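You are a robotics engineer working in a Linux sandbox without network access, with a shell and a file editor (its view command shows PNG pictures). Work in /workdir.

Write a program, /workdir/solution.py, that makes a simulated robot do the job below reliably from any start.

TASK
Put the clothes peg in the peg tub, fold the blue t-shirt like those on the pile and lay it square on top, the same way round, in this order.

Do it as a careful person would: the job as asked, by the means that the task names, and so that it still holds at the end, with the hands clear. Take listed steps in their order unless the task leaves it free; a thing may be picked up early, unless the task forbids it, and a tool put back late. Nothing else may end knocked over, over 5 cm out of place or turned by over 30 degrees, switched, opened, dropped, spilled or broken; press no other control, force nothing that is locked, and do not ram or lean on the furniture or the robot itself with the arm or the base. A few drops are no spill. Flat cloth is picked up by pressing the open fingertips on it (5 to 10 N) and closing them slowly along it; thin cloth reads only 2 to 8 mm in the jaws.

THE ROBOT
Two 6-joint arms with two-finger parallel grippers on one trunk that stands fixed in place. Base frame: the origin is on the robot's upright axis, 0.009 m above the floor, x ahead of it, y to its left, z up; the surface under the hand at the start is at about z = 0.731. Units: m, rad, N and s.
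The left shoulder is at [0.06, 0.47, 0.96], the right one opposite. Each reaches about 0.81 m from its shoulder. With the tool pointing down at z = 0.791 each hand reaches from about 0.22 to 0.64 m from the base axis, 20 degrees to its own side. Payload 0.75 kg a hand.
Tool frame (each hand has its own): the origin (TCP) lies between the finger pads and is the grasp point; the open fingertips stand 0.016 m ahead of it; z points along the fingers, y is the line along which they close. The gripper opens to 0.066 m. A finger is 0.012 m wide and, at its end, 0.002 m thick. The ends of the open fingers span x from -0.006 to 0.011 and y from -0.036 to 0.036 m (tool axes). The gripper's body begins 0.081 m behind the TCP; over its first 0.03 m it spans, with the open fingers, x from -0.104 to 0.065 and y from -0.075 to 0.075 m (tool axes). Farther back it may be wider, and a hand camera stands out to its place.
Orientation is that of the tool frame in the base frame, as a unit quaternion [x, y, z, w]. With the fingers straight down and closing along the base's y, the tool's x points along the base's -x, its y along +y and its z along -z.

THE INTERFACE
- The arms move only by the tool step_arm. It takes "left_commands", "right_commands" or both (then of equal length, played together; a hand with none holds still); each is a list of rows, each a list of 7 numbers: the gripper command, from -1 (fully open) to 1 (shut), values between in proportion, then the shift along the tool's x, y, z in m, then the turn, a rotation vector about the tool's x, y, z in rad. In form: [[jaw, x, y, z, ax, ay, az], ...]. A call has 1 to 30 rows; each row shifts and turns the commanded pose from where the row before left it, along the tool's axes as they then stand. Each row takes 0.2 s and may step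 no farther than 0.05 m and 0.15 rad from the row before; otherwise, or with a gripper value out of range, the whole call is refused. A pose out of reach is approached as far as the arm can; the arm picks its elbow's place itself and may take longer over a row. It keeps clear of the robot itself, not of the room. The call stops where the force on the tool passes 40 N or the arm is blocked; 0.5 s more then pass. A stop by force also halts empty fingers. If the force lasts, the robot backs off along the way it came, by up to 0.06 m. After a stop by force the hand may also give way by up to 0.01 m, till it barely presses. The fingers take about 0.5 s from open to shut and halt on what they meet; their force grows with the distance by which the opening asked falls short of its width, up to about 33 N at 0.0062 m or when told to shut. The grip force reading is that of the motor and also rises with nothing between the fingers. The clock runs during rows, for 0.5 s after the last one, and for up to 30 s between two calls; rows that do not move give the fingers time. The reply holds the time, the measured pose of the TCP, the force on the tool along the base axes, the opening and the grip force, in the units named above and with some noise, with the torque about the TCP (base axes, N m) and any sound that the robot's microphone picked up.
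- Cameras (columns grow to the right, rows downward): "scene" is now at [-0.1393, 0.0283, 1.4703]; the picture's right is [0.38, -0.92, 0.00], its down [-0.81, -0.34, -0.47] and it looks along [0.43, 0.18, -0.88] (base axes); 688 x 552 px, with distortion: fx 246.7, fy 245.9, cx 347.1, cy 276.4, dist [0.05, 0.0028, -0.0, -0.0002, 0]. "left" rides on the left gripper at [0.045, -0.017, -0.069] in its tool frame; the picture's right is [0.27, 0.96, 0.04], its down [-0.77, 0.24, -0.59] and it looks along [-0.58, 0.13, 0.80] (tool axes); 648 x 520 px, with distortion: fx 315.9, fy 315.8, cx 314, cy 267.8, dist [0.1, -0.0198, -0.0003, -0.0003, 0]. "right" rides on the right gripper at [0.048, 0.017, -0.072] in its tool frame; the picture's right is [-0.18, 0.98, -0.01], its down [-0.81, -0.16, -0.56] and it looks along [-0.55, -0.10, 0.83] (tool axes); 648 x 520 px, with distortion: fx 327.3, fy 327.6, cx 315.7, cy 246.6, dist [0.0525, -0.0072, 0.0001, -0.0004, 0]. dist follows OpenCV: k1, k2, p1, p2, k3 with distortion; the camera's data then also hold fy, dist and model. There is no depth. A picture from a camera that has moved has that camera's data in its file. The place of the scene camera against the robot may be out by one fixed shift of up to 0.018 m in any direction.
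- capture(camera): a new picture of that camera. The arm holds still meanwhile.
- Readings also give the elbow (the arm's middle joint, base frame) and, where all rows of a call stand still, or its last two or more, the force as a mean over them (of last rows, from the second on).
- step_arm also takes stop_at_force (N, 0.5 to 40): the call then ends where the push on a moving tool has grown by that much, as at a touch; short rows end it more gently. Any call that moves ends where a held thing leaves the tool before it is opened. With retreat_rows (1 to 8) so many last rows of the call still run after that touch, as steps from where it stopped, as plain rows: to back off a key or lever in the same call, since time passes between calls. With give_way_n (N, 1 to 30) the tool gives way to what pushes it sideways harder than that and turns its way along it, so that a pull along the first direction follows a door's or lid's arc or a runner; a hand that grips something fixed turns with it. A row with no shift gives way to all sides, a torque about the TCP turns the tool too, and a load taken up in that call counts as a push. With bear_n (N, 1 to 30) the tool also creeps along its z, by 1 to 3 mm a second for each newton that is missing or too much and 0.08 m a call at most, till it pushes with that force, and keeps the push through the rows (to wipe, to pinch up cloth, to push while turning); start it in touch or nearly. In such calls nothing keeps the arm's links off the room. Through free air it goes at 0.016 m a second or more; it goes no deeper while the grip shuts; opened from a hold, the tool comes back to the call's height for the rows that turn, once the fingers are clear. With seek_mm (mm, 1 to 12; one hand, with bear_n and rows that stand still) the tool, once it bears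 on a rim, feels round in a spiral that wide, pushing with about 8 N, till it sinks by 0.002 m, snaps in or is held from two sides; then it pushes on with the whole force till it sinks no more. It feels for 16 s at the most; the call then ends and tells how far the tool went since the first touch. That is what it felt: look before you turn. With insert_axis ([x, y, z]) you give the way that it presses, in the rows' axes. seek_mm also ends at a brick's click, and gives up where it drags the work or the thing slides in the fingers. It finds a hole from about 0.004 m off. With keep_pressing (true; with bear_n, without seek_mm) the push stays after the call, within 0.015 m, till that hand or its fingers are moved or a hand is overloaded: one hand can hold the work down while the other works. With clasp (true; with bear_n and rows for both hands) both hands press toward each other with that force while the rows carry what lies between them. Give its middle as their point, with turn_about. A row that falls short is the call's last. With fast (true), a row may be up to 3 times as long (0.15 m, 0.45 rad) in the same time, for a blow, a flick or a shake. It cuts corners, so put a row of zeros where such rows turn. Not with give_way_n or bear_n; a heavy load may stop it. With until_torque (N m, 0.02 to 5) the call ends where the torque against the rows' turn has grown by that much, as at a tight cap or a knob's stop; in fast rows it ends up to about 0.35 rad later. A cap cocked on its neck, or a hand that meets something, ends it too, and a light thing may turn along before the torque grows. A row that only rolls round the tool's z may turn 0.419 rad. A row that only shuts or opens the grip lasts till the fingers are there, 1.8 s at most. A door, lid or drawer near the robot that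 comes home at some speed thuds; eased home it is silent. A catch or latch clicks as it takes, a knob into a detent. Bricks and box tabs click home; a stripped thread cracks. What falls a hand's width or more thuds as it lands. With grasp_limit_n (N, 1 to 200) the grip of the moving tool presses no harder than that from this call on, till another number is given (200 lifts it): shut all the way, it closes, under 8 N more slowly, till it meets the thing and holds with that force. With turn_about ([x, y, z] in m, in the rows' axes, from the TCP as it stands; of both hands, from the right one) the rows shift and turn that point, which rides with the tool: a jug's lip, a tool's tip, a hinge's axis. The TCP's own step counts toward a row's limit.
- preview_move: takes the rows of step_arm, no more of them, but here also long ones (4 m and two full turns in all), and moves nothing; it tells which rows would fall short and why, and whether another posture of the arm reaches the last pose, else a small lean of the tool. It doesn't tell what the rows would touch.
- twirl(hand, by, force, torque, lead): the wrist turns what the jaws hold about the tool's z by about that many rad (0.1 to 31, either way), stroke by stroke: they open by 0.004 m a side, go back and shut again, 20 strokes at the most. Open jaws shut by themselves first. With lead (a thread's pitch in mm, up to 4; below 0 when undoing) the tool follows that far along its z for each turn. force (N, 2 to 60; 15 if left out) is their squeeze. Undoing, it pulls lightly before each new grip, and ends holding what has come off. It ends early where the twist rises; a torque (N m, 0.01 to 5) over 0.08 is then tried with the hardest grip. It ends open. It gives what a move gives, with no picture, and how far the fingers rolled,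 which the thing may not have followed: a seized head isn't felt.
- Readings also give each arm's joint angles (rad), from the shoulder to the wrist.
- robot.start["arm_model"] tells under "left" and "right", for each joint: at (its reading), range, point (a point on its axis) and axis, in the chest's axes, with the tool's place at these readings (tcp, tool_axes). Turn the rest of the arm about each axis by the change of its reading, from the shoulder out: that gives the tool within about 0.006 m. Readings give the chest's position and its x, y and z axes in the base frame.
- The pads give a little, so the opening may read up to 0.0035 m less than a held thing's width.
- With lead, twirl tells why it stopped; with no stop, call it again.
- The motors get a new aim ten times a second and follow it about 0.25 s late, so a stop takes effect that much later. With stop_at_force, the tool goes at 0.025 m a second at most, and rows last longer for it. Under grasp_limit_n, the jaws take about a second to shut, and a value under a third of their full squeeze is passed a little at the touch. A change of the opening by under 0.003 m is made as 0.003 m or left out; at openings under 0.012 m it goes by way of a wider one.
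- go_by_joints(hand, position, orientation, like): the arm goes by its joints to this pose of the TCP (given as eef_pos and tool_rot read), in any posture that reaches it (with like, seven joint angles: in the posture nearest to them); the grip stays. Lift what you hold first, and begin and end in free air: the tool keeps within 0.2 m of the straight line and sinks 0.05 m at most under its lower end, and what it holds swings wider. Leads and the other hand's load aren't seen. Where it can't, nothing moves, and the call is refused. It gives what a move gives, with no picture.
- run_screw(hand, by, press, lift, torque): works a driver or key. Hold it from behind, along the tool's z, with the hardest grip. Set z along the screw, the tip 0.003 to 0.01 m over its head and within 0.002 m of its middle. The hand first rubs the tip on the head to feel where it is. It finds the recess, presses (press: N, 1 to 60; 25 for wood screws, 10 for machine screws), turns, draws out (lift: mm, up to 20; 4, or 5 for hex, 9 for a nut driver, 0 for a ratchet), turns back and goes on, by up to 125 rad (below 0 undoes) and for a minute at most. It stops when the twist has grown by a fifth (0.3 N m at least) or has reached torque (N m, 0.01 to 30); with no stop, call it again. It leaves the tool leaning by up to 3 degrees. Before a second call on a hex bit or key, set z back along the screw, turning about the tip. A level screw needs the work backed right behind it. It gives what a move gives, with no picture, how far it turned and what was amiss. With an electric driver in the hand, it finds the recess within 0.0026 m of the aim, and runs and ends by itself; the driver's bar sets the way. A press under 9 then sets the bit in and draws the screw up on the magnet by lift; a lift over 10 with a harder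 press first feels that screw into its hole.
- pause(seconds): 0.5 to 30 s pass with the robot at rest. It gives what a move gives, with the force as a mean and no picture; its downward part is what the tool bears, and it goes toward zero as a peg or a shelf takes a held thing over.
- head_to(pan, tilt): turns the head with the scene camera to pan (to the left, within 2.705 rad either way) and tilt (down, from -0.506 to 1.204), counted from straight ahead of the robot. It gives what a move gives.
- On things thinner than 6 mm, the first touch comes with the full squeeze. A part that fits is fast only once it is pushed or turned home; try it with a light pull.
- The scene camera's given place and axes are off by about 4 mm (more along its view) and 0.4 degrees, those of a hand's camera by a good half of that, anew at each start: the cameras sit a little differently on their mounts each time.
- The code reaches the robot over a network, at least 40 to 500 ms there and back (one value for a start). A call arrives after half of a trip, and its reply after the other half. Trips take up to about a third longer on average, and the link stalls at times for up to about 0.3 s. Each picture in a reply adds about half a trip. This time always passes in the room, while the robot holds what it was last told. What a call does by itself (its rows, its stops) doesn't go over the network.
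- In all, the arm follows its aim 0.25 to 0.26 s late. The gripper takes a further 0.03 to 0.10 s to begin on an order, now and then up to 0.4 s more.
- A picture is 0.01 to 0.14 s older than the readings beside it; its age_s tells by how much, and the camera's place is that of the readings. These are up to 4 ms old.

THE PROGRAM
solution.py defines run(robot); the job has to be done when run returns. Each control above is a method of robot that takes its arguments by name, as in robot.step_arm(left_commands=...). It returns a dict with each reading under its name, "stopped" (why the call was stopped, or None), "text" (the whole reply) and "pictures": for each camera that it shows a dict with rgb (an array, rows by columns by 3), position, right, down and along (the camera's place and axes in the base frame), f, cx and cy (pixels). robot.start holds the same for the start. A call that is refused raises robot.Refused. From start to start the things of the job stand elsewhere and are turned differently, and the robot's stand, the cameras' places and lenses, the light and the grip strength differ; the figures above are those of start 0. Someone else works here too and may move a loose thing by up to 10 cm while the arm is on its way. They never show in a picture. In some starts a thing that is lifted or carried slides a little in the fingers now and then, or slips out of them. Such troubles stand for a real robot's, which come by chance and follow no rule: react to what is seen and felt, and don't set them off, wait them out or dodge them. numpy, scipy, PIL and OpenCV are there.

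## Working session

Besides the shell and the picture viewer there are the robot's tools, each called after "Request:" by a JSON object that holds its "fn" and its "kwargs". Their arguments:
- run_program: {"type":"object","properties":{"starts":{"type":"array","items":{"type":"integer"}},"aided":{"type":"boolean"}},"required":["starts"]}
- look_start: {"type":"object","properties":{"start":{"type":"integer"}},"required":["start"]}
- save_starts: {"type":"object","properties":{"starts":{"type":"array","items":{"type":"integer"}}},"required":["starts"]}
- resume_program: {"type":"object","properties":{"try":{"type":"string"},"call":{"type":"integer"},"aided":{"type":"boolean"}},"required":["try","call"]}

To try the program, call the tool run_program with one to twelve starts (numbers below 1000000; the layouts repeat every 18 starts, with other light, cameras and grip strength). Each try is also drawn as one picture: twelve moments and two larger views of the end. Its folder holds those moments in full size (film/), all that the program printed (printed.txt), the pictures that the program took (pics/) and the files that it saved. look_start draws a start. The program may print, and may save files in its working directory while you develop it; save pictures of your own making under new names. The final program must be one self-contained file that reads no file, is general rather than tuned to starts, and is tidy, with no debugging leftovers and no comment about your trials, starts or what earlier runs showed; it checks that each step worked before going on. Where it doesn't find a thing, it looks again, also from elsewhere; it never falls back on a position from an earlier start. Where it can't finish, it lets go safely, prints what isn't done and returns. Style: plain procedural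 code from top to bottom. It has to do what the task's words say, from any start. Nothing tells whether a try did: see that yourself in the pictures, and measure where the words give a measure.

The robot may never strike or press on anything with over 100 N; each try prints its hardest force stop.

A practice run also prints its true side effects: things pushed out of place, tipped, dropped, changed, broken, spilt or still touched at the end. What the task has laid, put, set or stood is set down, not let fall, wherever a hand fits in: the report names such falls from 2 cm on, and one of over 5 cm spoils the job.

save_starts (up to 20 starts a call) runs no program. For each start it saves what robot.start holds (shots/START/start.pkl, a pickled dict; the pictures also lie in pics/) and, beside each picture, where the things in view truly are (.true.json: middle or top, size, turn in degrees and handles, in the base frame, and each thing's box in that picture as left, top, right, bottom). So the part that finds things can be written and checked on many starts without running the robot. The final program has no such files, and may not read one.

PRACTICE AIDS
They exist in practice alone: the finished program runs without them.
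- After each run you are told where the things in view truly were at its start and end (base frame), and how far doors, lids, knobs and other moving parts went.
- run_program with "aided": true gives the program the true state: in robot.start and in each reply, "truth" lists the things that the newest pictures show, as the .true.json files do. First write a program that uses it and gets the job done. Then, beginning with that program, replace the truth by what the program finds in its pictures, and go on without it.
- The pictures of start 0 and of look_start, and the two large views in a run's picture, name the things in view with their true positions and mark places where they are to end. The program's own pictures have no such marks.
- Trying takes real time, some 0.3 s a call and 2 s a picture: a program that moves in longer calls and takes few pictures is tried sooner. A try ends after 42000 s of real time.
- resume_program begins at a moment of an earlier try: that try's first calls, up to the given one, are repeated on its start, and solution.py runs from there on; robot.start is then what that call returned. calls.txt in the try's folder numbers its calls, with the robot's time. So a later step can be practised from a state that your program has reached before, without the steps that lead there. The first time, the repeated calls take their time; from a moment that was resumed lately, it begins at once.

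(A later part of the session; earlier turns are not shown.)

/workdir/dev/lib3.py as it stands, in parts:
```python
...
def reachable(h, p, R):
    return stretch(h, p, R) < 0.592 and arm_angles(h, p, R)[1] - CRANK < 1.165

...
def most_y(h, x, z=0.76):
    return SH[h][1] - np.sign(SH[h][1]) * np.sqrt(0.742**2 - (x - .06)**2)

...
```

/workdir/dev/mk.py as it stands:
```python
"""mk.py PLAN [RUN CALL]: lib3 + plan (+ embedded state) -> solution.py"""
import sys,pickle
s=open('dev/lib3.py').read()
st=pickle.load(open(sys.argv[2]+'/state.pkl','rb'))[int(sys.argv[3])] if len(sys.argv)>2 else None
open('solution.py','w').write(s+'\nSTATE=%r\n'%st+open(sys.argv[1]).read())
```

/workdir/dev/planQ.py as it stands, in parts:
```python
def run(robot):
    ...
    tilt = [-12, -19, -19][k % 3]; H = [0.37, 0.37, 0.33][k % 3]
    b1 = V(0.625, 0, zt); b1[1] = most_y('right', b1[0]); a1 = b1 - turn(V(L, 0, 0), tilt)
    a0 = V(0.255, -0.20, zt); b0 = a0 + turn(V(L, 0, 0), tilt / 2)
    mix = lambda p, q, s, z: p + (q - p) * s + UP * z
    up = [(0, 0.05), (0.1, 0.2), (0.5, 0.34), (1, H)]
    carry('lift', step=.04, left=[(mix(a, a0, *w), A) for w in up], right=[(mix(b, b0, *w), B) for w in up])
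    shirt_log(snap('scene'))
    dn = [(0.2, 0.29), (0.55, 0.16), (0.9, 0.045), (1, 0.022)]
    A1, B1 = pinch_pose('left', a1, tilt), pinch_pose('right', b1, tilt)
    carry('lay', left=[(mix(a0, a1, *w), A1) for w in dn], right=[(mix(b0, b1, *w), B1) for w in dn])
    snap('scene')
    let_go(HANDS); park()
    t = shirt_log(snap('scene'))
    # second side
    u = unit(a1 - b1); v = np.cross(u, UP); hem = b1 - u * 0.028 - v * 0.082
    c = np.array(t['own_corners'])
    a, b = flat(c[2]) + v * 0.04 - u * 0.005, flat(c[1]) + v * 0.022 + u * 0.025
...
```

```bash
cd /workdir && sed -i "s/A1, B1 = pinch_pose('left', a1, tilt), pinch_pose('right', b1, tilt)/A1, B1 = down(tilt, -10, tilt), Rot.from_euler('z', rad(tilt)) * B/" dev/planQ.py && sed -i 's/0.742\*\*2/0.735**2/' dev/lib3.py && python3 dev/mk.py dev/planQ.py && python3 dev/dry.py 30; python3 dev/dry.py 6
```

```text
Traceback (most recent call last):
  File "/workdir/dev/dry.py", line 29, in <module>
    m.run(R()); print(''.join(l for l in open('log.txt') if len(sys.argv)>2 or '!' in l or 'pose' in l))
    ~~~~~^^^^^
  File "/workdir/solution.py", line 283, in run
    A, B = pinch_pose('left', a, tilt), pinch_pose('right', b, tilt)
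                                        ~~~~~~~~~~^^^^^^^^^^^^^^^^^^
  File "/workdir/solution.py", line 211, in pinch_pose
    return best[1]
           ~~~~^^^
TypeError: 'NoneType' object is not subscriptable
Traceback (most recent call last):
  File "/workdir/dev/dry.py", line 29, in <module>
    m.run(R()); print(''.join(l for l in open('log.txt') if len(sys.argv)>2 or '!' in l or 'pose' in l))
    ~~~~~^^^^^
  File "/workdir/solution.py", line 283, in run
    A, B = pinch_pose('left', a, tilt), pinch_pose('right', b, tilt)
                                        ~~~~~~~~~~^^^^^^^^^^^^^^^^^^
  File "/workdir/solution.py", line 211, in pinch_pose
    return best[1]
           ~~~~^^^
TypeError: 'NoneType' object is not subscriptable
```

```bash
cd /workdir && sed -i 's/    return best\[1\]/    return best[1] if best else fit(h, p, down(yaw))/' dev/lib3.py && python3 dev/mk.py dev/planQ.py && python3 dev/dry.py 30; python3 dev/dry.py 6 | head -5
```

```text
   pose left [ 0.237 -0.042  0.738] (0, -15)
   pose right [ 0.618 -0.018  0.738] (25, 50)
    ! cannot fit right [6.25000000e-01 1.06370942e-04 7.60000000e-01]
   pose left [0.302 0.347 0.738] (-19, 0)
   pose right [0.618 0.271 0.738] None
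    ! cannot fit right [0.61752454 0.27094061 0.738     ]
    ! cannot fit right [0.61752454 0.27094061 0.808     ]
    ! cannot fit right [0.61752454 0.27094061 0.773     ]
    ! cannot fit left [0.22264957 0.11746765 0.42934917]
    ! cannot fit left [ 0.14354882 -0.1122576   0.42845043]
    ! cannot fit left [ 0.07763153 -0.30369531  0.57617837]
    ! cannot fit left [ 0.03808116 -0.41855793  0.762     ]
    ! cannot fit right [0.59654272 0.21000501 0.58912424]
    ! cannot fit right [0.53359729 0.0271982  0.40887687]
    ! cannot fit right [ 0.44967005 -0.21654422  0.40628397]
    ! cannot fit left [ 0.04784821 -0.39019238  0.832     ]
   pose left [0.22  0.122 0.738] (-134, 40)
   pose right [ 0.226 -0.01   0.738] (131, 40)
    ! cannot fit right [0.61171119 0.00399126 0.81135323]
    ! cannot fit right [0.63631279 0.00515332 0.768     ]
    ! cannot fit right [0.65629052 0.00609697 0.838     ]

   pose left [ 0.26  -0.064  0.734] (0, 0)
   pose right [ 0.642 -0.087  0.734] (10, 40)
    ! cannot fit right [6.25000000e-01 1.06370942e-04 7.56000000e-01]
   pose left [0.364 0.319 0.734] (-12, 0)
   pose right [0.669 0.196 0.734] None
```

```bash
cd /workdir && sed -i 's/CRANK < 1.165/CRANK < 1.185/' dev/lib3.py && python3 dev/mk.py dev/planQ.py && python3 dev/dry.py 30 | head -3
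```

```text
   pose left [ 0.237 -0.042  0.738] (0, -15)
   pose right [ 0.618 -0.018  0.738] (25, 45)
    ! cannot fit right [6.25000000e-01 1.06370942e-04 7.60000000e-01]
```

Request:
{"fn": "run_program", "kwargs": {"starts": [12,20,24,43], "aided": true}}

```text
start 12: the program ran to its end; ended at 77 s after 36 calls; force stops 0; side effects: none; picture: runs/013_start12/film.png
truly, at the start (base frame, m): clothes peg middle [0.462, -0.138, 0.746], turned 12.0 degrees; peg tub top [0.472, 0.372, 0.742], turned -57.0 degrees; blue t-shirt middle [0.41, 0.064, 0.74], its own corners (two of the hem, then the upper outer ends) [[0.65, -0.091, 0.74], [0.634, 0.242, 0.74], [0.284, 0.311, 0.741], [0.308, -0.193, 0.741]], the middle of its top edge [0.208, 0.055, 0.74], 100% lying open; peg tub middle [0.472, 0.372, 0.759], turned -57.0 degrees; vinegar bottle middle [0.427, 0.47, 0.788], turned -69.0 degrees; oil bottle middle [0.323, 0.46, 0.788], turned -103.0 degrees; folded yellow t-shirt middle [0.421, -0.323, 0.769], turned -84.0 degrees; folded white t-shirt middle [0.421, -0.318, 0.748], turned -87.0 degrees; red cap middle [0.464, 0.592, 0.748], turned -126.0 degrees; cruet stand middle [0.321, 0.615, 0.805], turned -97.0 degrees
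truly, at the end (base frame, m): peg tub top [0.472, 0.372, 0.742], turned -57.0 degrees; blue t-shirt middle [0.551, -0.132, 0.753], its own corners (two of the hem, then the upper outer ends) [[0.652, -0.132, 0.749], [0.618, -0.242, 0.74], [0.468, -0.219, 0.751], [0.638, -0.111, 0.749]], the middle of its top edge [0.634, -0.189, 0.746], 31% lying open; oil bottle middle [0.323, 0.46, 0.788], turned -103.0 degrees; vinegar bottle middle [0.427, 0.47, 0.788], turned -69.0 degrees; red cap middle [0.464, 0.592, 0.748], turned -126.0 degrees; peg tub middle [0.472, 0.372, 0.759], turned -57.0 degrees; folded yellow t-shirt middle [0.421, -0.323, 0.769], turned -84.0 degrees; folded white t-shirt middle [0.421, -0.318, 0.748], turned -87.0 degrees; cruet leaflet middle [0.69, 0.719, 0.863], turned -87.0 degrees

start 20: the program ran to its end; ended at 69 s after 47 calls; force stops 0; side effects: none; picture: runs/013_start20/film.png
truly, at the start (base frame, m): clothes peg middle [0.546, -0.133, 0.743], turned 3.0 degrees; peg tub top [0.541, 0.366, 0.739], turned -102.0 degrees; blue t-shirt middle [0.437, 0.065, 0.737], its own corners (two of the hem, then the upper outer ends) [[0.673, -0.096, 0.737], [0.666, 0.237, 0.737], [0.318, 0.315, 0.738], [0.328, -0.189, 0.738]], the middle of its top edge [0.235, 0.061, 0.737], 100% lying open; folded yellow t-shirt middle [0.37, -0.349, 0.766], turned -97.0 degrees; folded white t-shirt middle [0.368, -0.351, 0.745], turned -100.0 degrees; oil bottle middle [0.385, 0.476, 0.79], turned -104.0 degrees; peg tub middle [0.541, 0.366, 0.754], turned -102.0 degrees; shaker cap middle [0.246, 0.43, 0.745], turned -131.0 degrees; vinegar bottle middle [0.465, 0.481, 0.79], turned -73.0 degrees
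truly, at the end (base frame, m): clothes peg middle [0.687, -0.371, 0.743], turned 11.0 degrees; peg tub top [0.541, 0.366, 0.739], turned -102.0 degrees; blue t-shirt middle [0.279, -0.06, 0.751], its own corners (two of the hem, then the upper outer ends) [[0.325, -0.241, 0.738], [0.258, -0.019, 0.737], [0.263, -0.182, 0.75], [0.193, -0.004, 0.75]], the middle of its top edge [0.218, 0.056, 0.737], 36% lying open; oil bottle middle [0.385, 0.476, 0.79], turned -104.0 degrees; vinegar bottle middle [0.465, 0.481, 0.79], turned -73.0 degrees; cruet stand middle [0.378, 0.609, 0.809], turned -89.0 degrees; folded yellow t-shirt middle [0.37, -0.349, 0.766], turned -97.0 degrees; pepper shaker middle [0.256, 0.617, 0.763], turned -100.0 degrees; shaker cap middle [0.246, 0.43, 0.745], turned -131.0 degrees; shaker cap middle [0.224, 0.555, 0.745], turned -72.0 degrees; folded white t-shirt middle [0.368, -0.351, 0.745], turned -100.0 degrees; peg tub middle [0.541, 0.366, 0.754], turned -102.0 degrees

start 24: the program ran to its end; ended at 73 s after 49 calls; force stops 0; side effects: none; picture: runs/013_start24/film.png
truly, at the start (base frame, m): clothes peg middle [0.554, -0.206, 0.743], turned 8.0 degrees; peg tub top [0.588, 0.268, 0.738], turned -111.0 degrees; blue t-shirt middle [0.446, 0.02, 0.736], its own corners (two of the hem, then the upper outer ends) [[0.664, -0.163, 0.736], [0.689, 0.169, 0.736], [0.351, 0.281, 0.737], [0.312, -0.222, 0.737]], the middle of its top edge [0.243, 0.036, 0.736], 100% lying open; folded yellow t-shirt middle [0.366, -0.365, 0.765], turned -94.0 degrees; folded white t-shirt middle [0.364, -0.362, 0.744], turned -97.0 degrees; oil bottle middle [0.404, 0.397, 0.788], turned -90.0 degrees; shaker cap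 middle [0.282, 0.401, 0.744], turned -75.0 degrees
truly, at the end (base frame, m): peg tub top [0.588, 0.268, 0.738], turned -111.0 degrees; blue t-shirt middle [0.618, -0.179, 0.747], its own corners (two of the hem, then the upper outer ends) [[0.656, -0.085, 0.739], [0.687, -0.173, 0.75], [0.731, -0.115, 0.736], [0.683, -0.298, 0.738]], the middle of its top edge [0.504, -0.248, 0.736], 38% lying open; oil bottle middle [0.404, 0.397, 0.788], turned -90.0 degrees; folded yellow t-shirt middle [0.366, -0.365, 0.765], turned -94.0 degrees; cruet stand middle [0.439, 0.568, 0.806], turned -94.0 degrees; shaker cap middle [0.282, 0.401, 0.744], turned -75.0 degrees; folded white t-shirt middle [0.364, -0.362, 0.744], turned -97.0 degrees; green cap middle [0.597, 0.562, 0.745], turned -118.0 degrees; peg tub middle [0.588, 0.268, 0.754], turned -111.0 degrees

start 43: the program ran to its end; ended at 79 s after 47 calls; force stops 0; side effects: none; picture: runs/013_start43/film.png
truly, at the start (base frame, m): clothes peg middle [0.531, -0.106, 0.747], turned -3.0 degrees; peg tub top [0.492, 0.349, 0.743], turned -72.0 degrees; blue t-shirt middle [0.413, 0.095, 0.741], its own corners (two of the hem, then the upper outer ends) [[0.656, -0.054, 0.74], [0.632, 0.278, 0.741], [0.28, 0.339, 0.742], [0.317, -0.165, 0.742]], the middle of its top edge [0.211, 0.081, 0.74], 100% lying open; peg tub middle [0.492, 0.349, 0.758], turned -72.0 degrees; oil bottle middle [0.293, 0.474, 0.795], turned -75.0 degrees; vinegar bottle middle [0.393, 0.504, 0.795], turned -79.0 degrees; shaker cap middle [0.236, 0.525, 0.749], turned -75.0 degrees; folded yellow t-shirt middle [0.49, -0.296, 0.77], turned -76.0 degrees; folded white t-shirt middle [0.489, -0.287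, 0.749], turned -79.0 degrees
truly, at the end (base frame, m): clothes peg middle [0.69, -0.328, 0.747], turned -9.0 degrees; peg tub top [0.492, 0.349, 0.743], turned -72.0 degrees; blue t-shirt middle [0.29, -0.047, 0.756], its own corners (two of the hem, then the upper outer ends) [[0.394, -0.186, 0.744], [0.261, 0.058, 0.74], [0.257, -0.192, 0.754], [0.238, -0.029, 0.776]], the middle of its top edge [0.222, 0.055, 0.74], 33% lying open; vinegar bottle middle [0.393, 0.504, 0.795], turned -79.0 degrees; oil bottle middle [0.293, 0.474, 0.795], turned -75.0 degrees; cruet stand middle [0.33, 0.63, 0.814], turned -76.0 degrees; red cap middle [0.494, 0.567, 0.75], turned -41.0 degrees; green cap middle [0.445, 0.658, 0.75], turned -74.0 degrees; peg tub middle [0.492, 0.349, 0.758], turned -72.0 degrees; folded yellow t-shirt middle [0.49, -0.296, 0.77], turned -76.0 degrees; folded white t-shirt middle [0.489, -0.287, 0.749], turned -79.0 degrees; cruet leaflet middle [0.676, 0.756, 0.877], turned -86.0 degrees
```

```bash
cd /workdir; cut -c1-150 runs/013_start20/log.txt; grep -h -A1 '\*' runs/013_*/log.txt | cut -c1-150; W=300 C=8 K=scene B='(0.15,0.75,-0.35,0.3)' python3 dev/view.py runs/013_*
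```

```text
   pose left [ 0.262 -0.036  0.735] (0, 0)
   pose right [ 0.644 -0.022  0.735] None
    ! cannot fit right [ 0.64351772 -0.02209007  0.735     ]
  6 press0  t 14.0 l [259 -34 737] e [-3  2 -1] 1.1 Fz 9.4 w 44.9 s0.545
  6 press0  t 14.0 r [640 -20 753] e [-4  3 -1] 1.2 Fz 7.1 w 45.2 s0.588
  7 close   t 15.8 l [261 -36 737] e [-1  0 -1] 1.0 Fz 8.1 w 3.1 s0.545
  7 close   t 15.8 r [640 -24 745] e [ -3  -2 -10] 1.4 Fz 0.4 w 0.0 s0.588
  8 lift    t 19.7 l [ 260 -202 1106] e [ 5 -2  1] 0.4 Fz -0.8 w 3.1 s0.590
  8 lift    t 19.7 r [ 641 -270 1106] e [ 4 -6  1] 0.7 Fz -0.5 w 0.0 s0.590
   shirt c [277, -191, 899] own [[326, -247, 737], [262, -26, 737], [285, -261, 782], [290, -295, 1003]] neck [268, -257, 1044] top 1.119 open 0.24 co
 10 lay     t 24.4 l [260 126 757] e [2 0 0] 0.3 Fz -1.3 w 3.1 s0.426
 10 lay     t 24.4 r [625  -3 759] e [ 0 -3  2] 0.6 Fz 0.3 w 0.0 s0.580
   shirt c [279, -60, 751] own [[325, -241, 738], [258, -19, 737], [263, -182, 750], [193, -4, 750]] neck [218, 57, 737] top 0.791 open 0.36 corners [
   pose left [ 0.281 -0.146  0.735] None
   pose right [0.242 0.01  0.735] (-19, -20)
 15 over*   t 33.9 l [333 -14 825] e [ 52 132  55] 8.5 Fz 1.6 w 38.6 s0.589
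 15 over*   t 33.9 r [ 301 -121  823] e [  60 -131   53] 4.9 Fz -0.9 w 42.1 s0.521
    ! left hand out of reach, approached as far as the arm can: row 15 (row 15: the arm would meet the other arm; short by 0.02 m and 0.017 rad)
    ! right hand out of reach, approached as far as the arm can: row 15 (row 15: the arm would meet the other arm; short by 0.022 m and 0.017 rad)
 16 touch*  t 34.6 l [335 -13 824] e [ 55 133  81] 0.3 Fz -0.8 w 44.1 s0.609
 16 touch*  t 34.6 r [ 304 -122  823] e [  62 -132   82] 0.4 Fz 1.6 w 44.9 s0.527
    ! left hand out of reach, approached as far as the arm can: row 1 (row 1: the arm would meet the other arm; short by 0.026 m and 0.0 rad)
    ! right hand out of reach, approached as far as the arm can: row 1 (row 1: the arm would meet the other arm; short by 0.025 m and 0.0 rad)
    ! stopped in row 1 (left hand): the arm was blocked (hand on the other arm); the commanded pose is now the measured one
 23 press6  t 40.3 l [336 -12 808] e [1 1 4] 0.6 Fz 1.2 w 44.5 s0.514
 23 press6  t 40.3 r [ 305 -121  806] e [1 1 4] 0.7 Fz 0.7 w 44.9 s0.455
 24 close   t 41.7 l [331 -12 805] e [-4  1  2] 0.5 Fz 0.8 w 0.0 s0.514
 24 close   t 41.7 r [ 303 -119  805] e [-1  3  3] 0.8 Fz 0.6 w 0.0 s0.455
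radii 0.06804062837387265 -0.06045105867653021
 25 fold*   t 42.5 l [331 -27 804] e [  6 -10  45] 7.2 Fz -2.4 w 0.0 s0.490
 25 fold*   t 42.5 r [ 307 -115  799] e [105 -11  44] 4.9 Fz 3.5 w 0.0 s0.402
    ! right hand out of reach, approached as far as the arm can: row 1 (row 1: the arm would meet the other arm; short by 0.007 m and 0.017 rad)
   shirt c [279, -60, 751] own [[325, -241, 738], [258, -19, 737], [263, -182, 750], [193, -4, 750]] neck [218, 57, 737] top 0.791 open 0.36 corners [
   pose left [0.285 0.067 0.735] (-109, 35)
   pose right [0.162 0.019 0.735] None
 30 over*   t 50.7 l [290 105 830] e [ 5 38 60] 13.4 Fz -0.1 w 42.1 s0.390
 30 over*   t 50.7 r [180 -46 832] e [ 18 -65  62] 9.5 Fz 2.1 w 42.5 s0.500
    ! right hand out of reach, approached as far as the arm can: row 14 (row 14: the arm would meet the robot's body; short by 0.012 m and 0.035 rad)
 31 touch*  t 51.5 l [284  96 795] e [-1 29 50] 1.1 Fz 1.2 w 44.9 s0.378
 31 touch*  t 51.5 r [181 -45 832] e [ 19 -64  94] 0.2 Fz 5.2 w 45.2 s0.497
    ! right hand out of reach, approached as far as the arm can: row 1 (row 1: the arm would meet the robot's body; short by 0.043 m and 0.0 rad)
 32 feel*   t 52.3 l [285  95 791] e [ 1 -1 -1] 0.2 Fz 1.0 w 44.9 s0.358
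 32 feel*   t 52.3 r [181 -44 832] e [0 0 3] 0.2 Fz 4.4 w 45.2 s0.447
    ! right hand out of reach, approached as far as the arm can: row 1 (row 1: the arm would meet the robot's body; short by 0.004 m and 0.0 rad)
 33 feel*   t 53.1 l [285  95 789] e [0 0 1] 0.2 Fz 0.7 w 44.9 s0.360
 33 feel*   t 53.1 r [181 -44 832] e [0 0 3] 0.0 Fz 3.6 w 45.2 s0.447
    ! right hand out of reach, approached as far as the arm can: row 1 (row 1: the arm would meet the robot's body; short by 0.004 m and 0.0 rad)
 34 feel*   t 53.9 l [285  95 786] e [ 0  0 -1] 0.1 Fz 0.7 w 44.9 s0.359
 34 feel*   t 53.9 r [181 -44 832] e [0 0 3] 0.1 Fz 3.9 w 45.2 s0.447
    ! right hand out of reach, approached as far as the arm can: row 1 (row 1: the arm would meet the robot's body; short by 0.004 m and 0.0 rad)
 35 feel*   t 54.7 l [285  94 783] e [0 0 0] 0.1 Fz 0.5 w 44.9 s0.360
 35 feel*   t 54.7 r [181 -44 832] e [0 0 3] 0.0 Fz 3.7 w 45.2 s0.447
    ! right hand out of reach, approached as far as the arm can: row 1 (row 1: the arm would meet the robot's body; short by 0.004 m and 0.0 rad)
 36 feel*   t 55.5 l [285  95 780] e [0 0 0] 0.1 Fz 1.1 w 44.9 s0.360
 36 feel*   t 55.5 r [181 -44 832] e [0 0 3] 0.0 Fz 3.8 w 45.2 s0.447
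    ! right hand out of reach, approached as far as the arm can: row 1 (row 1: the arm would meet the robot's body; short by 0.005 m and 0.0 rad)
 37 feel*   t 56.3 l [285  94 778] e [0 0 1] 0.0 Fz 1.0 w 44.9 s0.360
 37 feel*   t 56.3 r [181 -44 832] e [0 0 3] 0.0 Fz 3.2 w 45.2 s0.447
    ! right hand out of reach, approached as far as the arm can: row 1 (row 1: the arm would meet the robot's body; short by 0.004 m and 0.0 rad)
 38 feel*   t 57.1 l [285  95 775] e [0 0 0] 0.1 Fz 0.9 w 44.9 s0.360
 38 feel*   t 57.1 r [181 -44 832] e [0 0 3] 0.0 Fz 4.4 w 45.2 s0.447
    ! right hand out of reach, approached as far as the arm can: row 1 (row 1: the arm would meet the robot's body; short by 0.004 m and 0.0 rad)
 38 press6  t 57.1 l [285  95 775] e [0 0 0] 0.0 Fz 0.9 w 44.9 s0.359
 38 press6  t 57.1 r [181 -44 832] e [0 0 0] 0.0 Fz 4.4 w 45.2 s0.447
    ! right hand out of reach, approached as far as the arm can: row 1 (row 1: the arm would meet the robot's body; short by 0.004 m and 0.0 rad)
 39 close   t 58.6 l [285  94 774] e [ 0  0 -1] 0.3 Fz 0.3 w 0.0 s0.359
 39 close   t 58.6 r [174 -41 832] e [-8  3  0] 0.6 Fz 2.5 w 0.0 s0.447
 40 half*   t 59.5 l [292  81 778] e [-29  95 -47] 9.9 Fz 1.2 w 0.0 s0.476
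 40 half*   t 59.5 r [174 -41 832] e [-17  24   7] 8.8 Fz 7.5 w 0.0 s0.433
    ! right hand out of reach, approached as far as the arm can: row 1 (row 1: the arm would meet the robot's body; short by 0.022 m and 0.052 rad)
 42 half*   t 60.4 l [300  54 786] e [-54 150  21] 7.8 Fz 1.0 w 0.0 s0.560
 42 half*   t 60.4 r [174 -41 832] e [-49 107  67] 8.8 Fz 7.5 w 0.0 s0.362
    ! right hand out of reach, approached as far as the arm can: row 1 (row 1: the arm would meet the robot's body; short by 0.015 m and 0.035 rad)
   shirt c [279, -60, 751] own [[325, -241, 738], [258, -19, 737], [263, -182, 750], [193, -4, 750]] neck [218, 56, 737] top 0.791 open 0.36 corners [
 11 lay*    t 28.4 l [250  67 768] e [  4 -13   8] 0.5 Fz -1.8 w 2.7 s0.455
 11 lay*    t 28.4 r [629 -14 779] e [  4 -14  19] 0.6 Fz 1.8 w 3.0 s0.605
    ! right hand out of reach, approached as far as the arm can: row 17 (row 17: joint 2 at its end (1 is at the shoulder); short by 0.004 m and 0.0 r
--
 31 half*   t 68.0 l [585 -83 896] e [-87  40 128] 41.9 Fz 0.0 w 6.8 s0.793
 31 half*   t 68.0 r [ 526 -201  883] e [-79  45 115] 0.4 Fz -0.4 w 1.9 s0.591
    ! left hand out of reach, approached as far as the arm can: row 7 (row 7: joint 2 at its end (1 is at the shoulder); short by 0.008 m and 0.052 ra
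--
 33 letgo*  t 69.5 l [588 -80 893] e [-15  12 -73] 1.4 Fz -0.7 w 30.0 s0.628
 33 letgo*  t 69.5 r [ 533 -206  911] e [-10   5 -42] 0.8 Fz -1.5 w 30.0 s0.565
    ! left hand out of reach, approached as far as the arm can: row 2 (row 2: joint 2 at its end (1 is at the shoulder); short by 0.023 m and 0.0 rad)
--
 15 over*   t 33.9 l [333 -14 825] e [ 52 132  55] 8.5 Fz 1.6 w 38.6 s0.589
 15 over*   t 33.9 r [ 301 -121  823] e [  60 -131   53] 4.9 Fz -0.9 w 42.1 s0.521
    ! left hand out of reach, approached as far as the arm can: row 15 (row 15: the arm would meet the other arm; short by 0.02 m and 0.017 rad)
--
 16 touch*  t 34.6 l [335 -13 824] e [ 55 133  81] 0.3 Fz -0.8 w 44.1 s0.609
 16 touch*  t 34.6 r [ 304 -122  823] e [  62 -132   82] 0.4 Fz 1.6 w 44.9 s0.527
    ! left hand out of reach, approached as far as the arm can: row 1 (row 1: the arm would meet the other arm; short by 0.026 m and 0.0 rad)
--
 25 fold*   t 42.5 l [331 -27 804] e [  6 -10  45] 7.2 Fz -2.4 w 0.0 s0.490
 25 fold*   t 42.5 r [ 307 -115  799] e [105 -11  44] 4.9 Fz 3.5 w 0.0 s0.402
    ! right hand out of reach, approached as far as the arm can: row 1 (row 1: the arm would meet the other arm; short by 0.007 m and 0.017 rad)
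--
 30 over*   t 50.7 l [290 105 830] e [ 5 38 60] 13.4 Fz -0.1 w 42.1 s0.390
 30 over*   t 50.7 r [180 -46 832] e [ 18 -65  62] 9.5 Fz 2.1 w 42.5 s0.500
    ! right hand out of reach, approached as far as the arm can: row 14 (row 14: the arm would meet the robot's body; short by 0.012 m and 0.035 rad)
 31 touch*  t 51.5 l [284  96 795] e [-1 29 50] 1.1 Fz 1.2 w 44.9 s0.378
 31 touch*  t 51.5 r [181 -45 832] e [ 19 -64  94] 0.2 Fz 5.2 w 45.2 s0.497
    ! right hand out of reach, approached as far as the arm can: row 1 (row 1: the arm would meet the robot's body; short by 0.043 m and 0.0 rad)
 32 feel*   t 52.3 l [285  95 791] e [ 1 -1 -1] 0.2 Fz 1.0 w 44.9 s0.358
 32 feel*   t 52.3 r [181 -44 832] e [0 0 3] 0.2 Fz 4.4 w 45.2 s0.447
    ! right hand out of reach, approached as far as the arm can: row 1 (row 1: the arm would meet the robot's body; short by 0.004 m and 0.0 rad)
 33 feel*   t 53.1 l [285  95 789] e [0 0 1] 0.2 Fz 0.7 w 44.9 s0.360
 33 feel*   t 53.1 r [181 -44 832] e [0 0 3] 0.0 Fz 3.6 w 45.2 s0.447
    ! right hand out of reach, approached as far as the arm can: row 1 (row 1: the arm would meet the robot's body; short by 0.004 m and 0.0 rad)
 34 feel*   t 53.9 l [285  95 786] e [ 0  0 -1] 0.1 Fz 0.7 w 44.9 s0.359
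 34 feel*   t 53.9 r [181 -44 832] e [0 0 3] 0.1 Fz 3.9 w 45.2 s0.447
    ! right hand out of reach, approached as far as the arm can: row 1 (row 1: the arm would meet the robot's body; short by 0.004 m and 0.0 rad)
 35 feel*   t 54.7 l [285  94 783] e [0 0 0] 0.1 Fz 0.5 w 44.9 s0.360
 35 feel*   t 54.7 r [181 -44 832] e [0 0 3] 0.0 Fz 3.7 w 45.2 s0.447
    ! right hand out of reach, approached as far as the arm can: row 1 (row 1: the arm would meet the robot's body; short by 0.004 m and 0.0 rad)
 36 feel*   t 55.5 l [285  95 780] e [0 0 0] 0.1 Fz 1.1 w 44.9 s0.360
 36 feel*   t 55.5 r [181 -44 832] e [0 0 3] 0.0 Fz 3.8 w 45.2 s0.447
    ! right hand out of reach, approached as far as the arm can: row 1 (row 1: the arm would meet the robot's body; short by 0.005 m and 0.0 rad)
 37 feel*   t 56.3 l [285  94 778] e [0 0 1] 0.0 Fz 1.0 w 44.9 s0.360
 37 feel*   t 56.3 r [181 -44 832] e [0 0 3] 0.0 Fz 3.2 w 45.2 s0.447
    ! right hand out of reach, approached as far as the arm can: row 1 (row 1: the arm would meet the robot's body; short by 0.004 m and 0.0 rad)
 38 feel*   t 57.1 l [285  95 775] e [0 0 0] 0.1 Fz 0.9 w 44.9 s0.360
 38 feel*   t 57.1 r [181 -44 832] e [0 0 3] 0.0 Fz 4.4 w 45.2 s0.447
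    ! right hand out of reach, approached as far as the arm can: row 1 (row 1: the arm would meet the robot's body; short by 0.004 m and 0.0 rad)
--
 40 half*   t 59.5 l [292  81 778] e [-29  95 -47] 9.9 Fz 1.2 w 0.0 s0.476
 40 half*   t 59.5 r [174 -41 832] e [-17  24   7] 8.8 Fz 7.5 w 0.0 s0.433
    ! right hand out of reach, approached as far as the arm can: row 1 (row 1: the arm would meet the robot's body; short by 0.022 m and 0.052 rad)
 42 half*   t 60.4 l [300  54 786] e [-54 150  21] 7.8 Fz 1.0 w 0.0 s0.560
 42 half*   t 60.4 r [174 -41 832] e [-49 107  67] 8.8 Fz 7.5 w 0.0 s0.362
    ! right hand out of reach, approached as far as the arm can: row 1 (row 1: the arm would meet the robot's body; short by 0.015 m and 0.035 rad)
--
 12 lay*    t 26.9 l [262  55 816] e [  4 -72  60] 0.4 Fz -0.3 w 0.0 s0.426
 12 lay*    t 26.9 r [628 -66 826] e [  3 -66  70] 1.0 Fz -0.3 w 2.9 s0.653
    ! right hand out of reach, approached as far as the arm can: row 15 (row 15: joint 2 at its end (1 is at the shoulder); short by 0.011 m and 0.0 r
--
 17 over*   t 35.3 l [575 175 890] e [-175  260  121] 8.0 Fz -0.4 w 38.9 s0.886
 17 over*   t 35.3 r [ 540 -307  880] e [-127 -159  111] 17.7 Fz 0.5 w 38.9 s0.575
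    ! left hand out of reach, approached as far as the arm can: row 11 (row 11: the arm is stretched; short by 0.025 m and 0.017 rad)
 18 touch*  t 36.6 l [570 171 886] e [-179  256  148] 0.9 Fz 0.9 w 45.0 s0.880
 18 touch*  t 36.6 r [ 550 -291  853] e [-118 -143  112] 1.2 Fz 1.6 w 45.0 s0.619
    ! left hand out of reach, approached as far as the arm can: row 1 (row 1: the arm is stretched; short by 0.041 m and 0.035 rad)
--
 27 fold*   t 44.1 l [578 172 868] e [-79 526 110] 8.0 Fz 0.4 w 0.0 s1.018
 27 fold*   t 44.1 r [ 564 -278  835] e [-71 -35  81] 16.2 Fz 0.8 w 0.0 s0.499
    ! left hand out of reach, approached as far as the arm can: row 1 (row 1: the arm is stretched; short by 0.023 m and 0.017 rad)
--
 32 over*   t 53.2 l [ 465 -171  787] e [-8  3 18] 50.7 Fz 1.3 w 45.0 s0.766
 32 over*   t 53.2 r [ 545 -282  789] e [ 2  5 20] 0.8 Fz 1.4 w 45.0 s0.447
    ! left hand out of reach, approached as far as the arm can: row 20 (row 20: joint 2 at its end (1 is at the shoulder); short by 0.003 m and 0.105 
 33 touch*  t 54.1 l [ 464 -170  784] e [-9  4 27] 0.4 Fz 0.7 w 45.0 s0.602
 33 touch*  t 54.1 r [ 541 -284  767] e [-1  2 23] 1.2 Fz -0.2 w 45.0 s0.449
    ! left hand out of reach, approached as far as the arm can: row 1 (row 1: joint 2 at its end (1 is at the shoulder); short by 0.032 m and 0.052 ra
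 36 feel*   t 56.4 l [ 464 -168  776] e [-1  2  1] 0.3 Fz 0.5 w 45.0 s0.592
 36 feel*   t 56.4 r [ 539 -284  756] e [-3  0 -2] 0.7 Fz 1.9 w 45.0 s0.450
    ! left hand out of reach, approached as far as the arm can: row 1 (row 1: joint 2 at its end (1 is at the shoulder); short by 0.004 m and 0.0 rad)
 39 feel*   t 58.8 l [ 463 -167  772] e [-1  1  5] 0.2 Fz 0.0 w 45.0 s0.592
 39 feel*   t 58.8 r [ 539 -284  748] e [0 0 1] 0.4 Fz 1.1 w 45.0 s0.450
    ! left hand out of reach, approached as far as the arm can: row 1 (row 1: joint 2 at its end (1 is at the shoulder); short by 0.005 m and 0.0 rad)
--
 42 half*   t 62.3 l [ 461 -166  767] e [-87 -43 -59] 8.6 Fz 0.7 w 0.0 s0.592
 42 half*   t 62.3 r [ 544 -282  749] e [-78 -39 -77] 0.9 Fz -0.4 w 4.7 s0.534
    ! left hand out of reach, approached as far as the arm can: row 1 (row 1: joint 2 at its end (1 is at the shoulder); short by 0.023 m and 0.052 ra
--
 44 half*   t 63.4 l [ 460 -164  764] e [-165  -88    0] 49.2 Fz 0.5 w 0.0 s0.786
 44 half*   t 63.4 r [ 564 -277  766] e [-135  -82    2] 12.0 Fz 1.0 w 4.7 s0.584
    ! left hand out of reach, approached as far as the arm can: row 1 (row 1: joint 2 at its end (1 is at the shoulder); short by 0.019 m and 0.122 ra
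--
 15 over*   t 38.9 l [318  11 837] e [ 43 166  63] 8.7 Fz 0.1 w 39.5 s0.590
 15 over*   t 38.9 r [301 -71 836] e [  57 -158   62] 6.2 Fz 0.2 w 39.5 s0.591
    ! left hand out of reach, approached as far as the arm can: row 15 (row 15: the arm would meet the other arm; short by 0.034 m and 0.017 rad)
--
 16 touch*  t 39.7 l [323  14 835] e [ 48 170  87] 0.4 Fz 1.2 w 44.5 s0.613
 16 touch*  t 39.7 r [305 -74 835] e [  60 -161   91] 0.7 Fz -0.7 w 44.5 s0.595
    ! left hand out of reach, approached as far as the arm can: row 1 (row 1: the arm would meet the other arm; short by 0.034 m and 0.017 rad)
--
 25 fold*   t 48.8 l [334  16 810] e [ 7 21 47] 10.2 Fz -3.2 w 0.0 s0.475
 25 fold*   t 48.8 r [318 -70 807] e [161  96  48] 6.2 Fz 2.2 w 0.0 s0.325
    ! left hand out of reach, approached as far as the arm can: row 1 (row 1: the arm would meet the other arm; short by 0.006 m and 0.017 rad)
 27 letgo*  t 50.5 l [344  20 827] e [  0 -24 -53] 1.2 Fz 0.9 w 30.0 s0.485
 27 letgo*  t 50.5 r [329 -65 824] e [  1 -23 -53] 0.6 Fz -0.8 w 30.0 s0.539
    ! left hand out of reach, approached as far as the arm can: row 2 (row 2: the arm would meet the other arm; short by 0.025 m and 0.017 rad)
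--
 30 over*   t 58.3 l [263  85 826] e [-19  -2  52] 4.2 Fz 0.3 w 44.9 s0.373
 30 over*   t 58.3 r [169  -9 835] e [-13  -9  61] 5.2 Fz -0.4 w 44.9 s0.573
    ! right hand out of reach, approached as far as the arm can: row 15 (row 15: the arm would meet the other arm; short by 0.012 m and 0.017 rad)
 31 touch*  t 59.2 l [266  88 795] e [-16   1  46] 1.2 Fz 2.8 w 44.9 s0.368
 31 touch*  t 59.2 r [170 -10 830] e [-13 -10  84] 0.4 Fz -2.0 w 44.9 s0.556
    ! right hand out of reach, approached as far as the arm can: row 1 (row 1: the arm would meet the robot's body; short by 0.032 m and 0.0 rad)
 33 feel*   t 61.2 l [268  86 793] e [ 2 -2  4] 0.8 Fz 8.9 w 44.9 s0.358
 33 feel*   t 61.2 r [170  -9 828] e [1 0 5] 0.5 Fz -1.2 w 44.9 s0.547
    ! right hand out of reach, approached as far as the arm can: row 1 (row 1: the arm would meet the robot's body; short by 0.004 m and 0.0 rad)
 34 feel*   t 62.1 r [170  -9 828] e [0 0 3] 0.0 Fz 0.3 w 44.7 s0.547
    ! right hand out of reach, approached as far as the arm can: row 1 (row 1: the arm would meet the robot's body; short by 0.003 m and 0.0 rad)
 35 feel*   t 63.1 r [170  -9 828] e [0 0 3] 0.0 Fz -1.1 w 44.7 s0.547
    ! right hand out of reach, approached as far as the arm can: row 1 (row 1: the arm would meet the robot's body; short by 0.004 m and 0.0 rad)
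 36 feel*   t 64.0 r [170  -9 828] e [0 0 3] 0.0 Fz -1.1 w 44.7 s0.547
    ! right hand out of reach, approached as far as the arm can: row 1 (row 1: the arm would meet the robot's body; short by 0.004 m and 0.0 rad)
 37 feel*   t 64.9 r [170  -9 828] e [0 0 3] 0.0 Fz -0.4 w 44.7 s0.547
    ! right hand out of reach, approached as far as the arm can: row 1 (row 1: the arm would meet the robot's body; short by 0.004 m and 0.0 rad)
 38 feel*   t 65.8 r [170  -9 828] e [0 0 3] 0.0 Fz -1.1 w 44.7 s0.547
    ! right hand out of reach, approached as far as the arm can: row 1 (row 1: the arm would meet the robot's body; short by 0.003 m and 0.0 rad)
--
 40 half*   t 68.1 l [280  80 792] e [-50  41 -20] 3.1 Fz 11.9 w 0.0 s0.441
 40 half*   t 68.1 r [177 -13 829] e [-47  40  18] 5.3 Fz -0.6 w 0.0 s0.543
    ! right hand out of reach, approached as far as the arm can: row 1 (row 1: the arm would meet the robot's body; short by 0.017 m and 0.017 rad)
 42 half*   t 69.8 l [325  43 791] e [-49  54  22] 1.3 Fz 0.6 w 0.0 s0.508
 42 half*   t 69.8 r [223 -53 810] e [-46  51  41] 2.2 Fz 0.1 w 0.0 s0.522
    ! left hand out of reach, approached as far as the arm can: row 3 (row 3: the arm would meet the other arm; short by 0.011 m and 0.0 rad)
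```

View /workdir/dev/t.png

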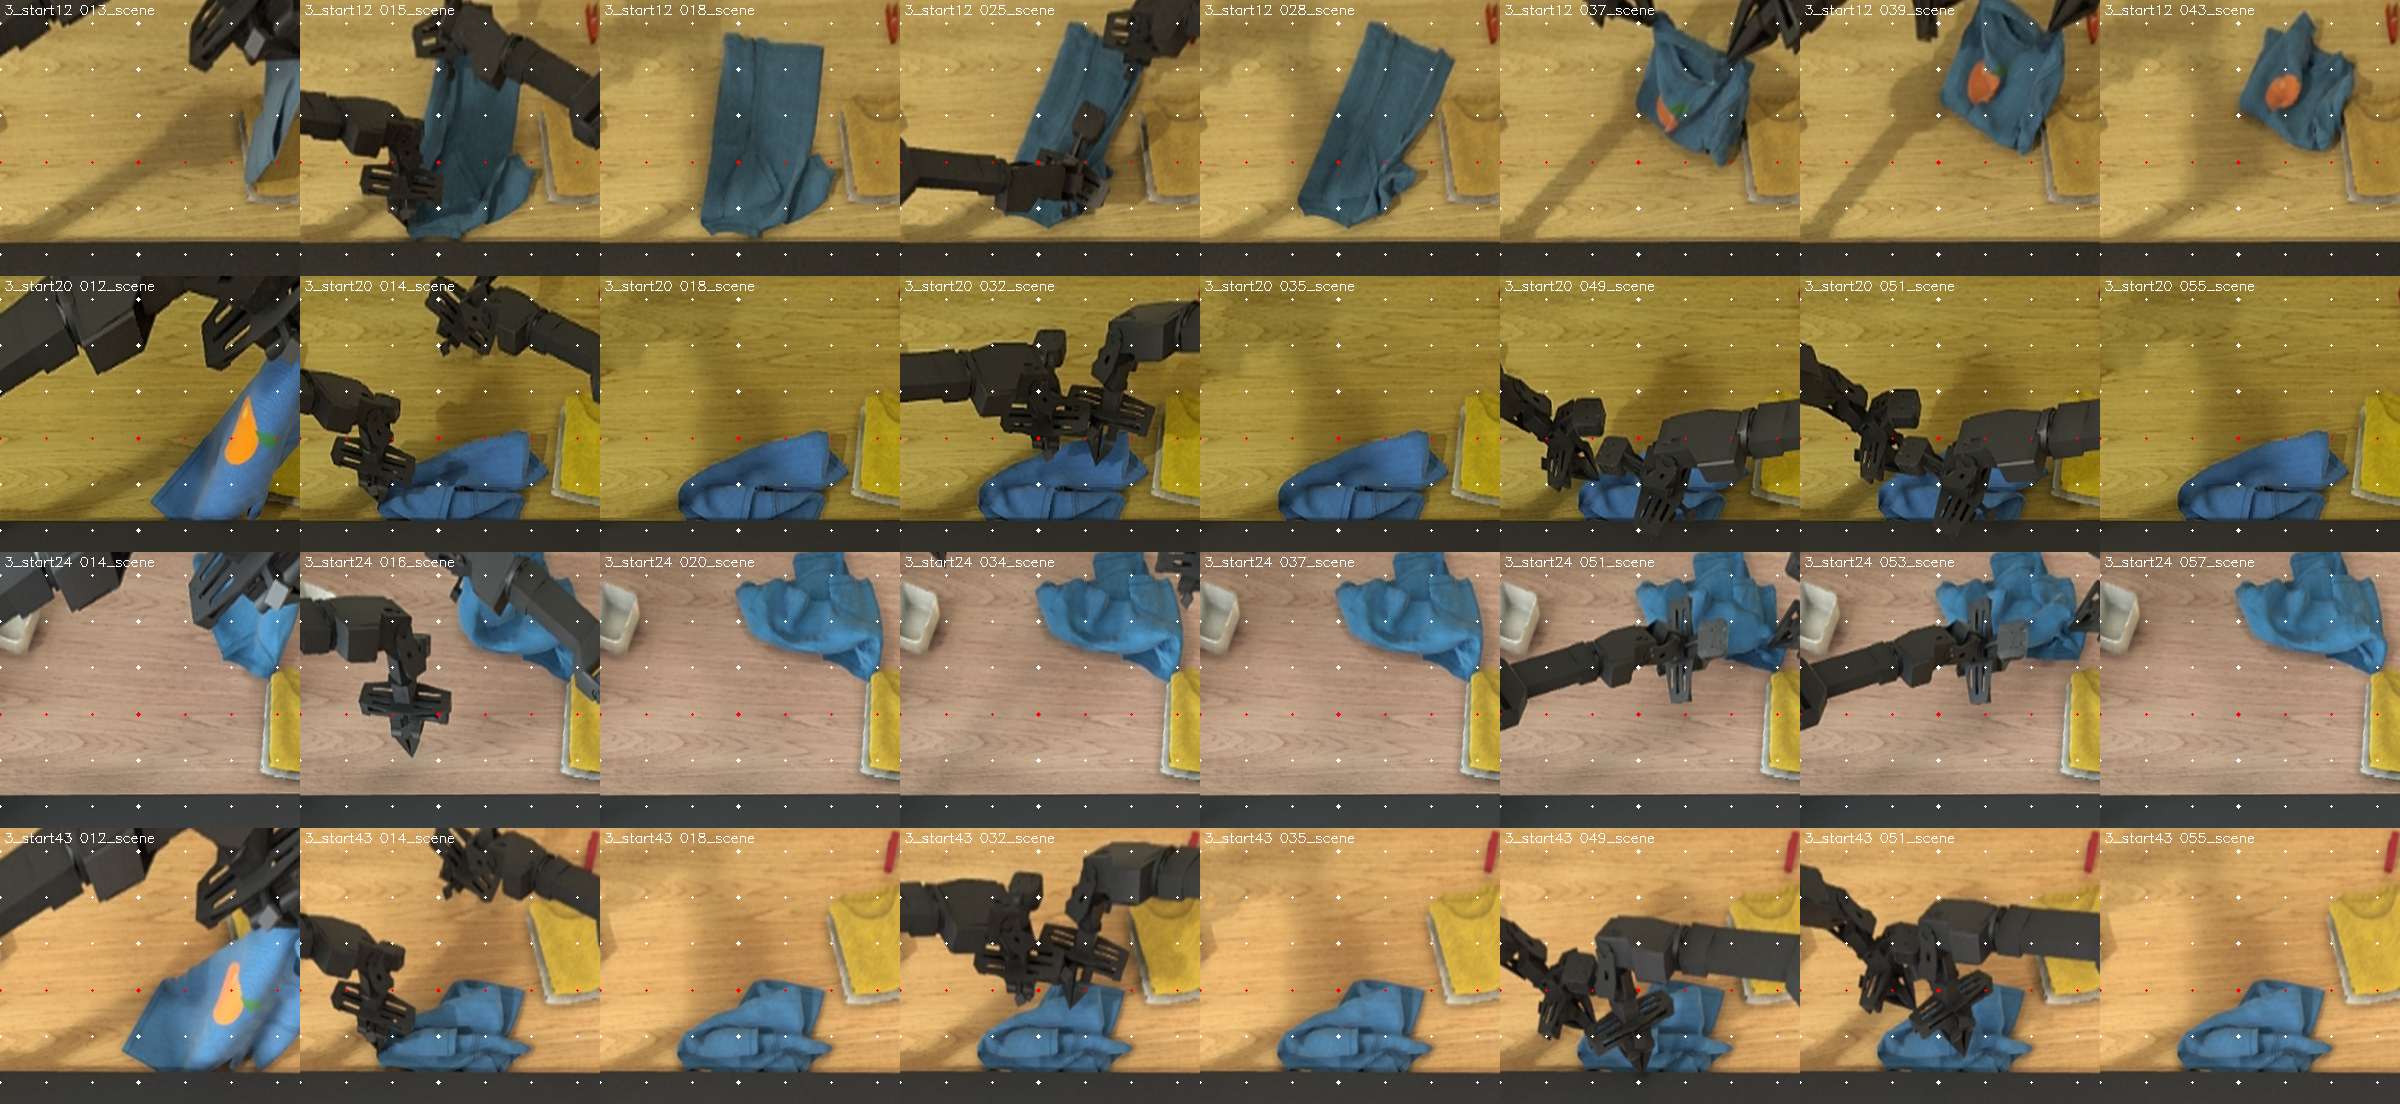

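```bash
cd /workdir
grep -h -B1 -A3 'press' runs/013_start24/log.txt | head -5 | cut -c1-100; grep -h -B2 -A3 'press' runs/013_start43/log.txt | head -6 | cut -c1-100; ls runs/010_start12/pics/*png | tail -9 | xargs -n1 basename | tr '\n' ' '; python3 - <<'EOF'
import cv2,glob,numpy as np
f=sorted(glob.glob('/workdir/runs/010_start12/pics/*right.png'))[-4:]+sorted(glob.glob('/workdir/runs/010_start12/pics/*left.png'))[-1:]
ims=[cv2.resize(cv2.imread(x),(486,390)) for x in f]
g=sorted(glob.glob('/workdir/runs/010_start12/film/*')); print([x.split('/')[-1] for x in g])
ims.append(cv2.resize(cv2.imread(g[-1]),(486,390)))
cv2.imwrite('/workdir/dev/t.png',np.vstack([np.hstack(ims[:3]),np.hstack(ims[3:6])]))
EOF
```

```text
   pose right [ 0.642 -0.087  0.734] (10, 40)
  8 press2  t 17.9 l [259 -64 730] e [-2  0 -4] 0.7 Fz 6.7 w 43.6 s0.570
  8 press2  t 17.9 r [641 -84 740] e [-1  3 -1] 1.1 Fz 9.0 w 44.6 s0.575
  9 close   t 19.6 l [260 -63 729] e [ 0  1 -5] 0.8 Fz 2.5 w 0.0 s0.570
  9 close   t 19.6 r [644 -87 740] e [ 2  0 -1] 0.6 Fz 8.1 w 3.2 s0.575
   pose right [0.623 0.018 0.739] None
    ! cannot fit right [0.62264127 0.01823538 0.739     ]
  6 press0  t 14.8 l [239 -15 743] e [-3  0  0] 0.8 Fz 10.6 w 43.0 s0.532
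  6 press0  t 14.8 r [618  19 753] e [-5  1 -7] 1.1 Fz 6.5 w 45.6 s0.584
  7 close   t 20.6 l [241 -16 743] e [-1 -1  0] 0.7 Fz 10.2 w 5.3 s0.532
  7 close   t 20.6 r [617  17 745] e [ -6  -1 -15] 1.6 Fz 0.8 w 0.0 s0.584
037_left.png 038_right.png 042_scene.png 043_right.png 045_scene.png 046_right.png 049_right.png 051_scene.png ['00_0s.png', '01_8s.png', '02_14s.png', '03_27s.png', '04_34s.png', '05_40s.png', '06_46s.png', '07_54s.png', '08_56s.png', '09_67s.png', '10_71s.png', '11_71s.png']
```

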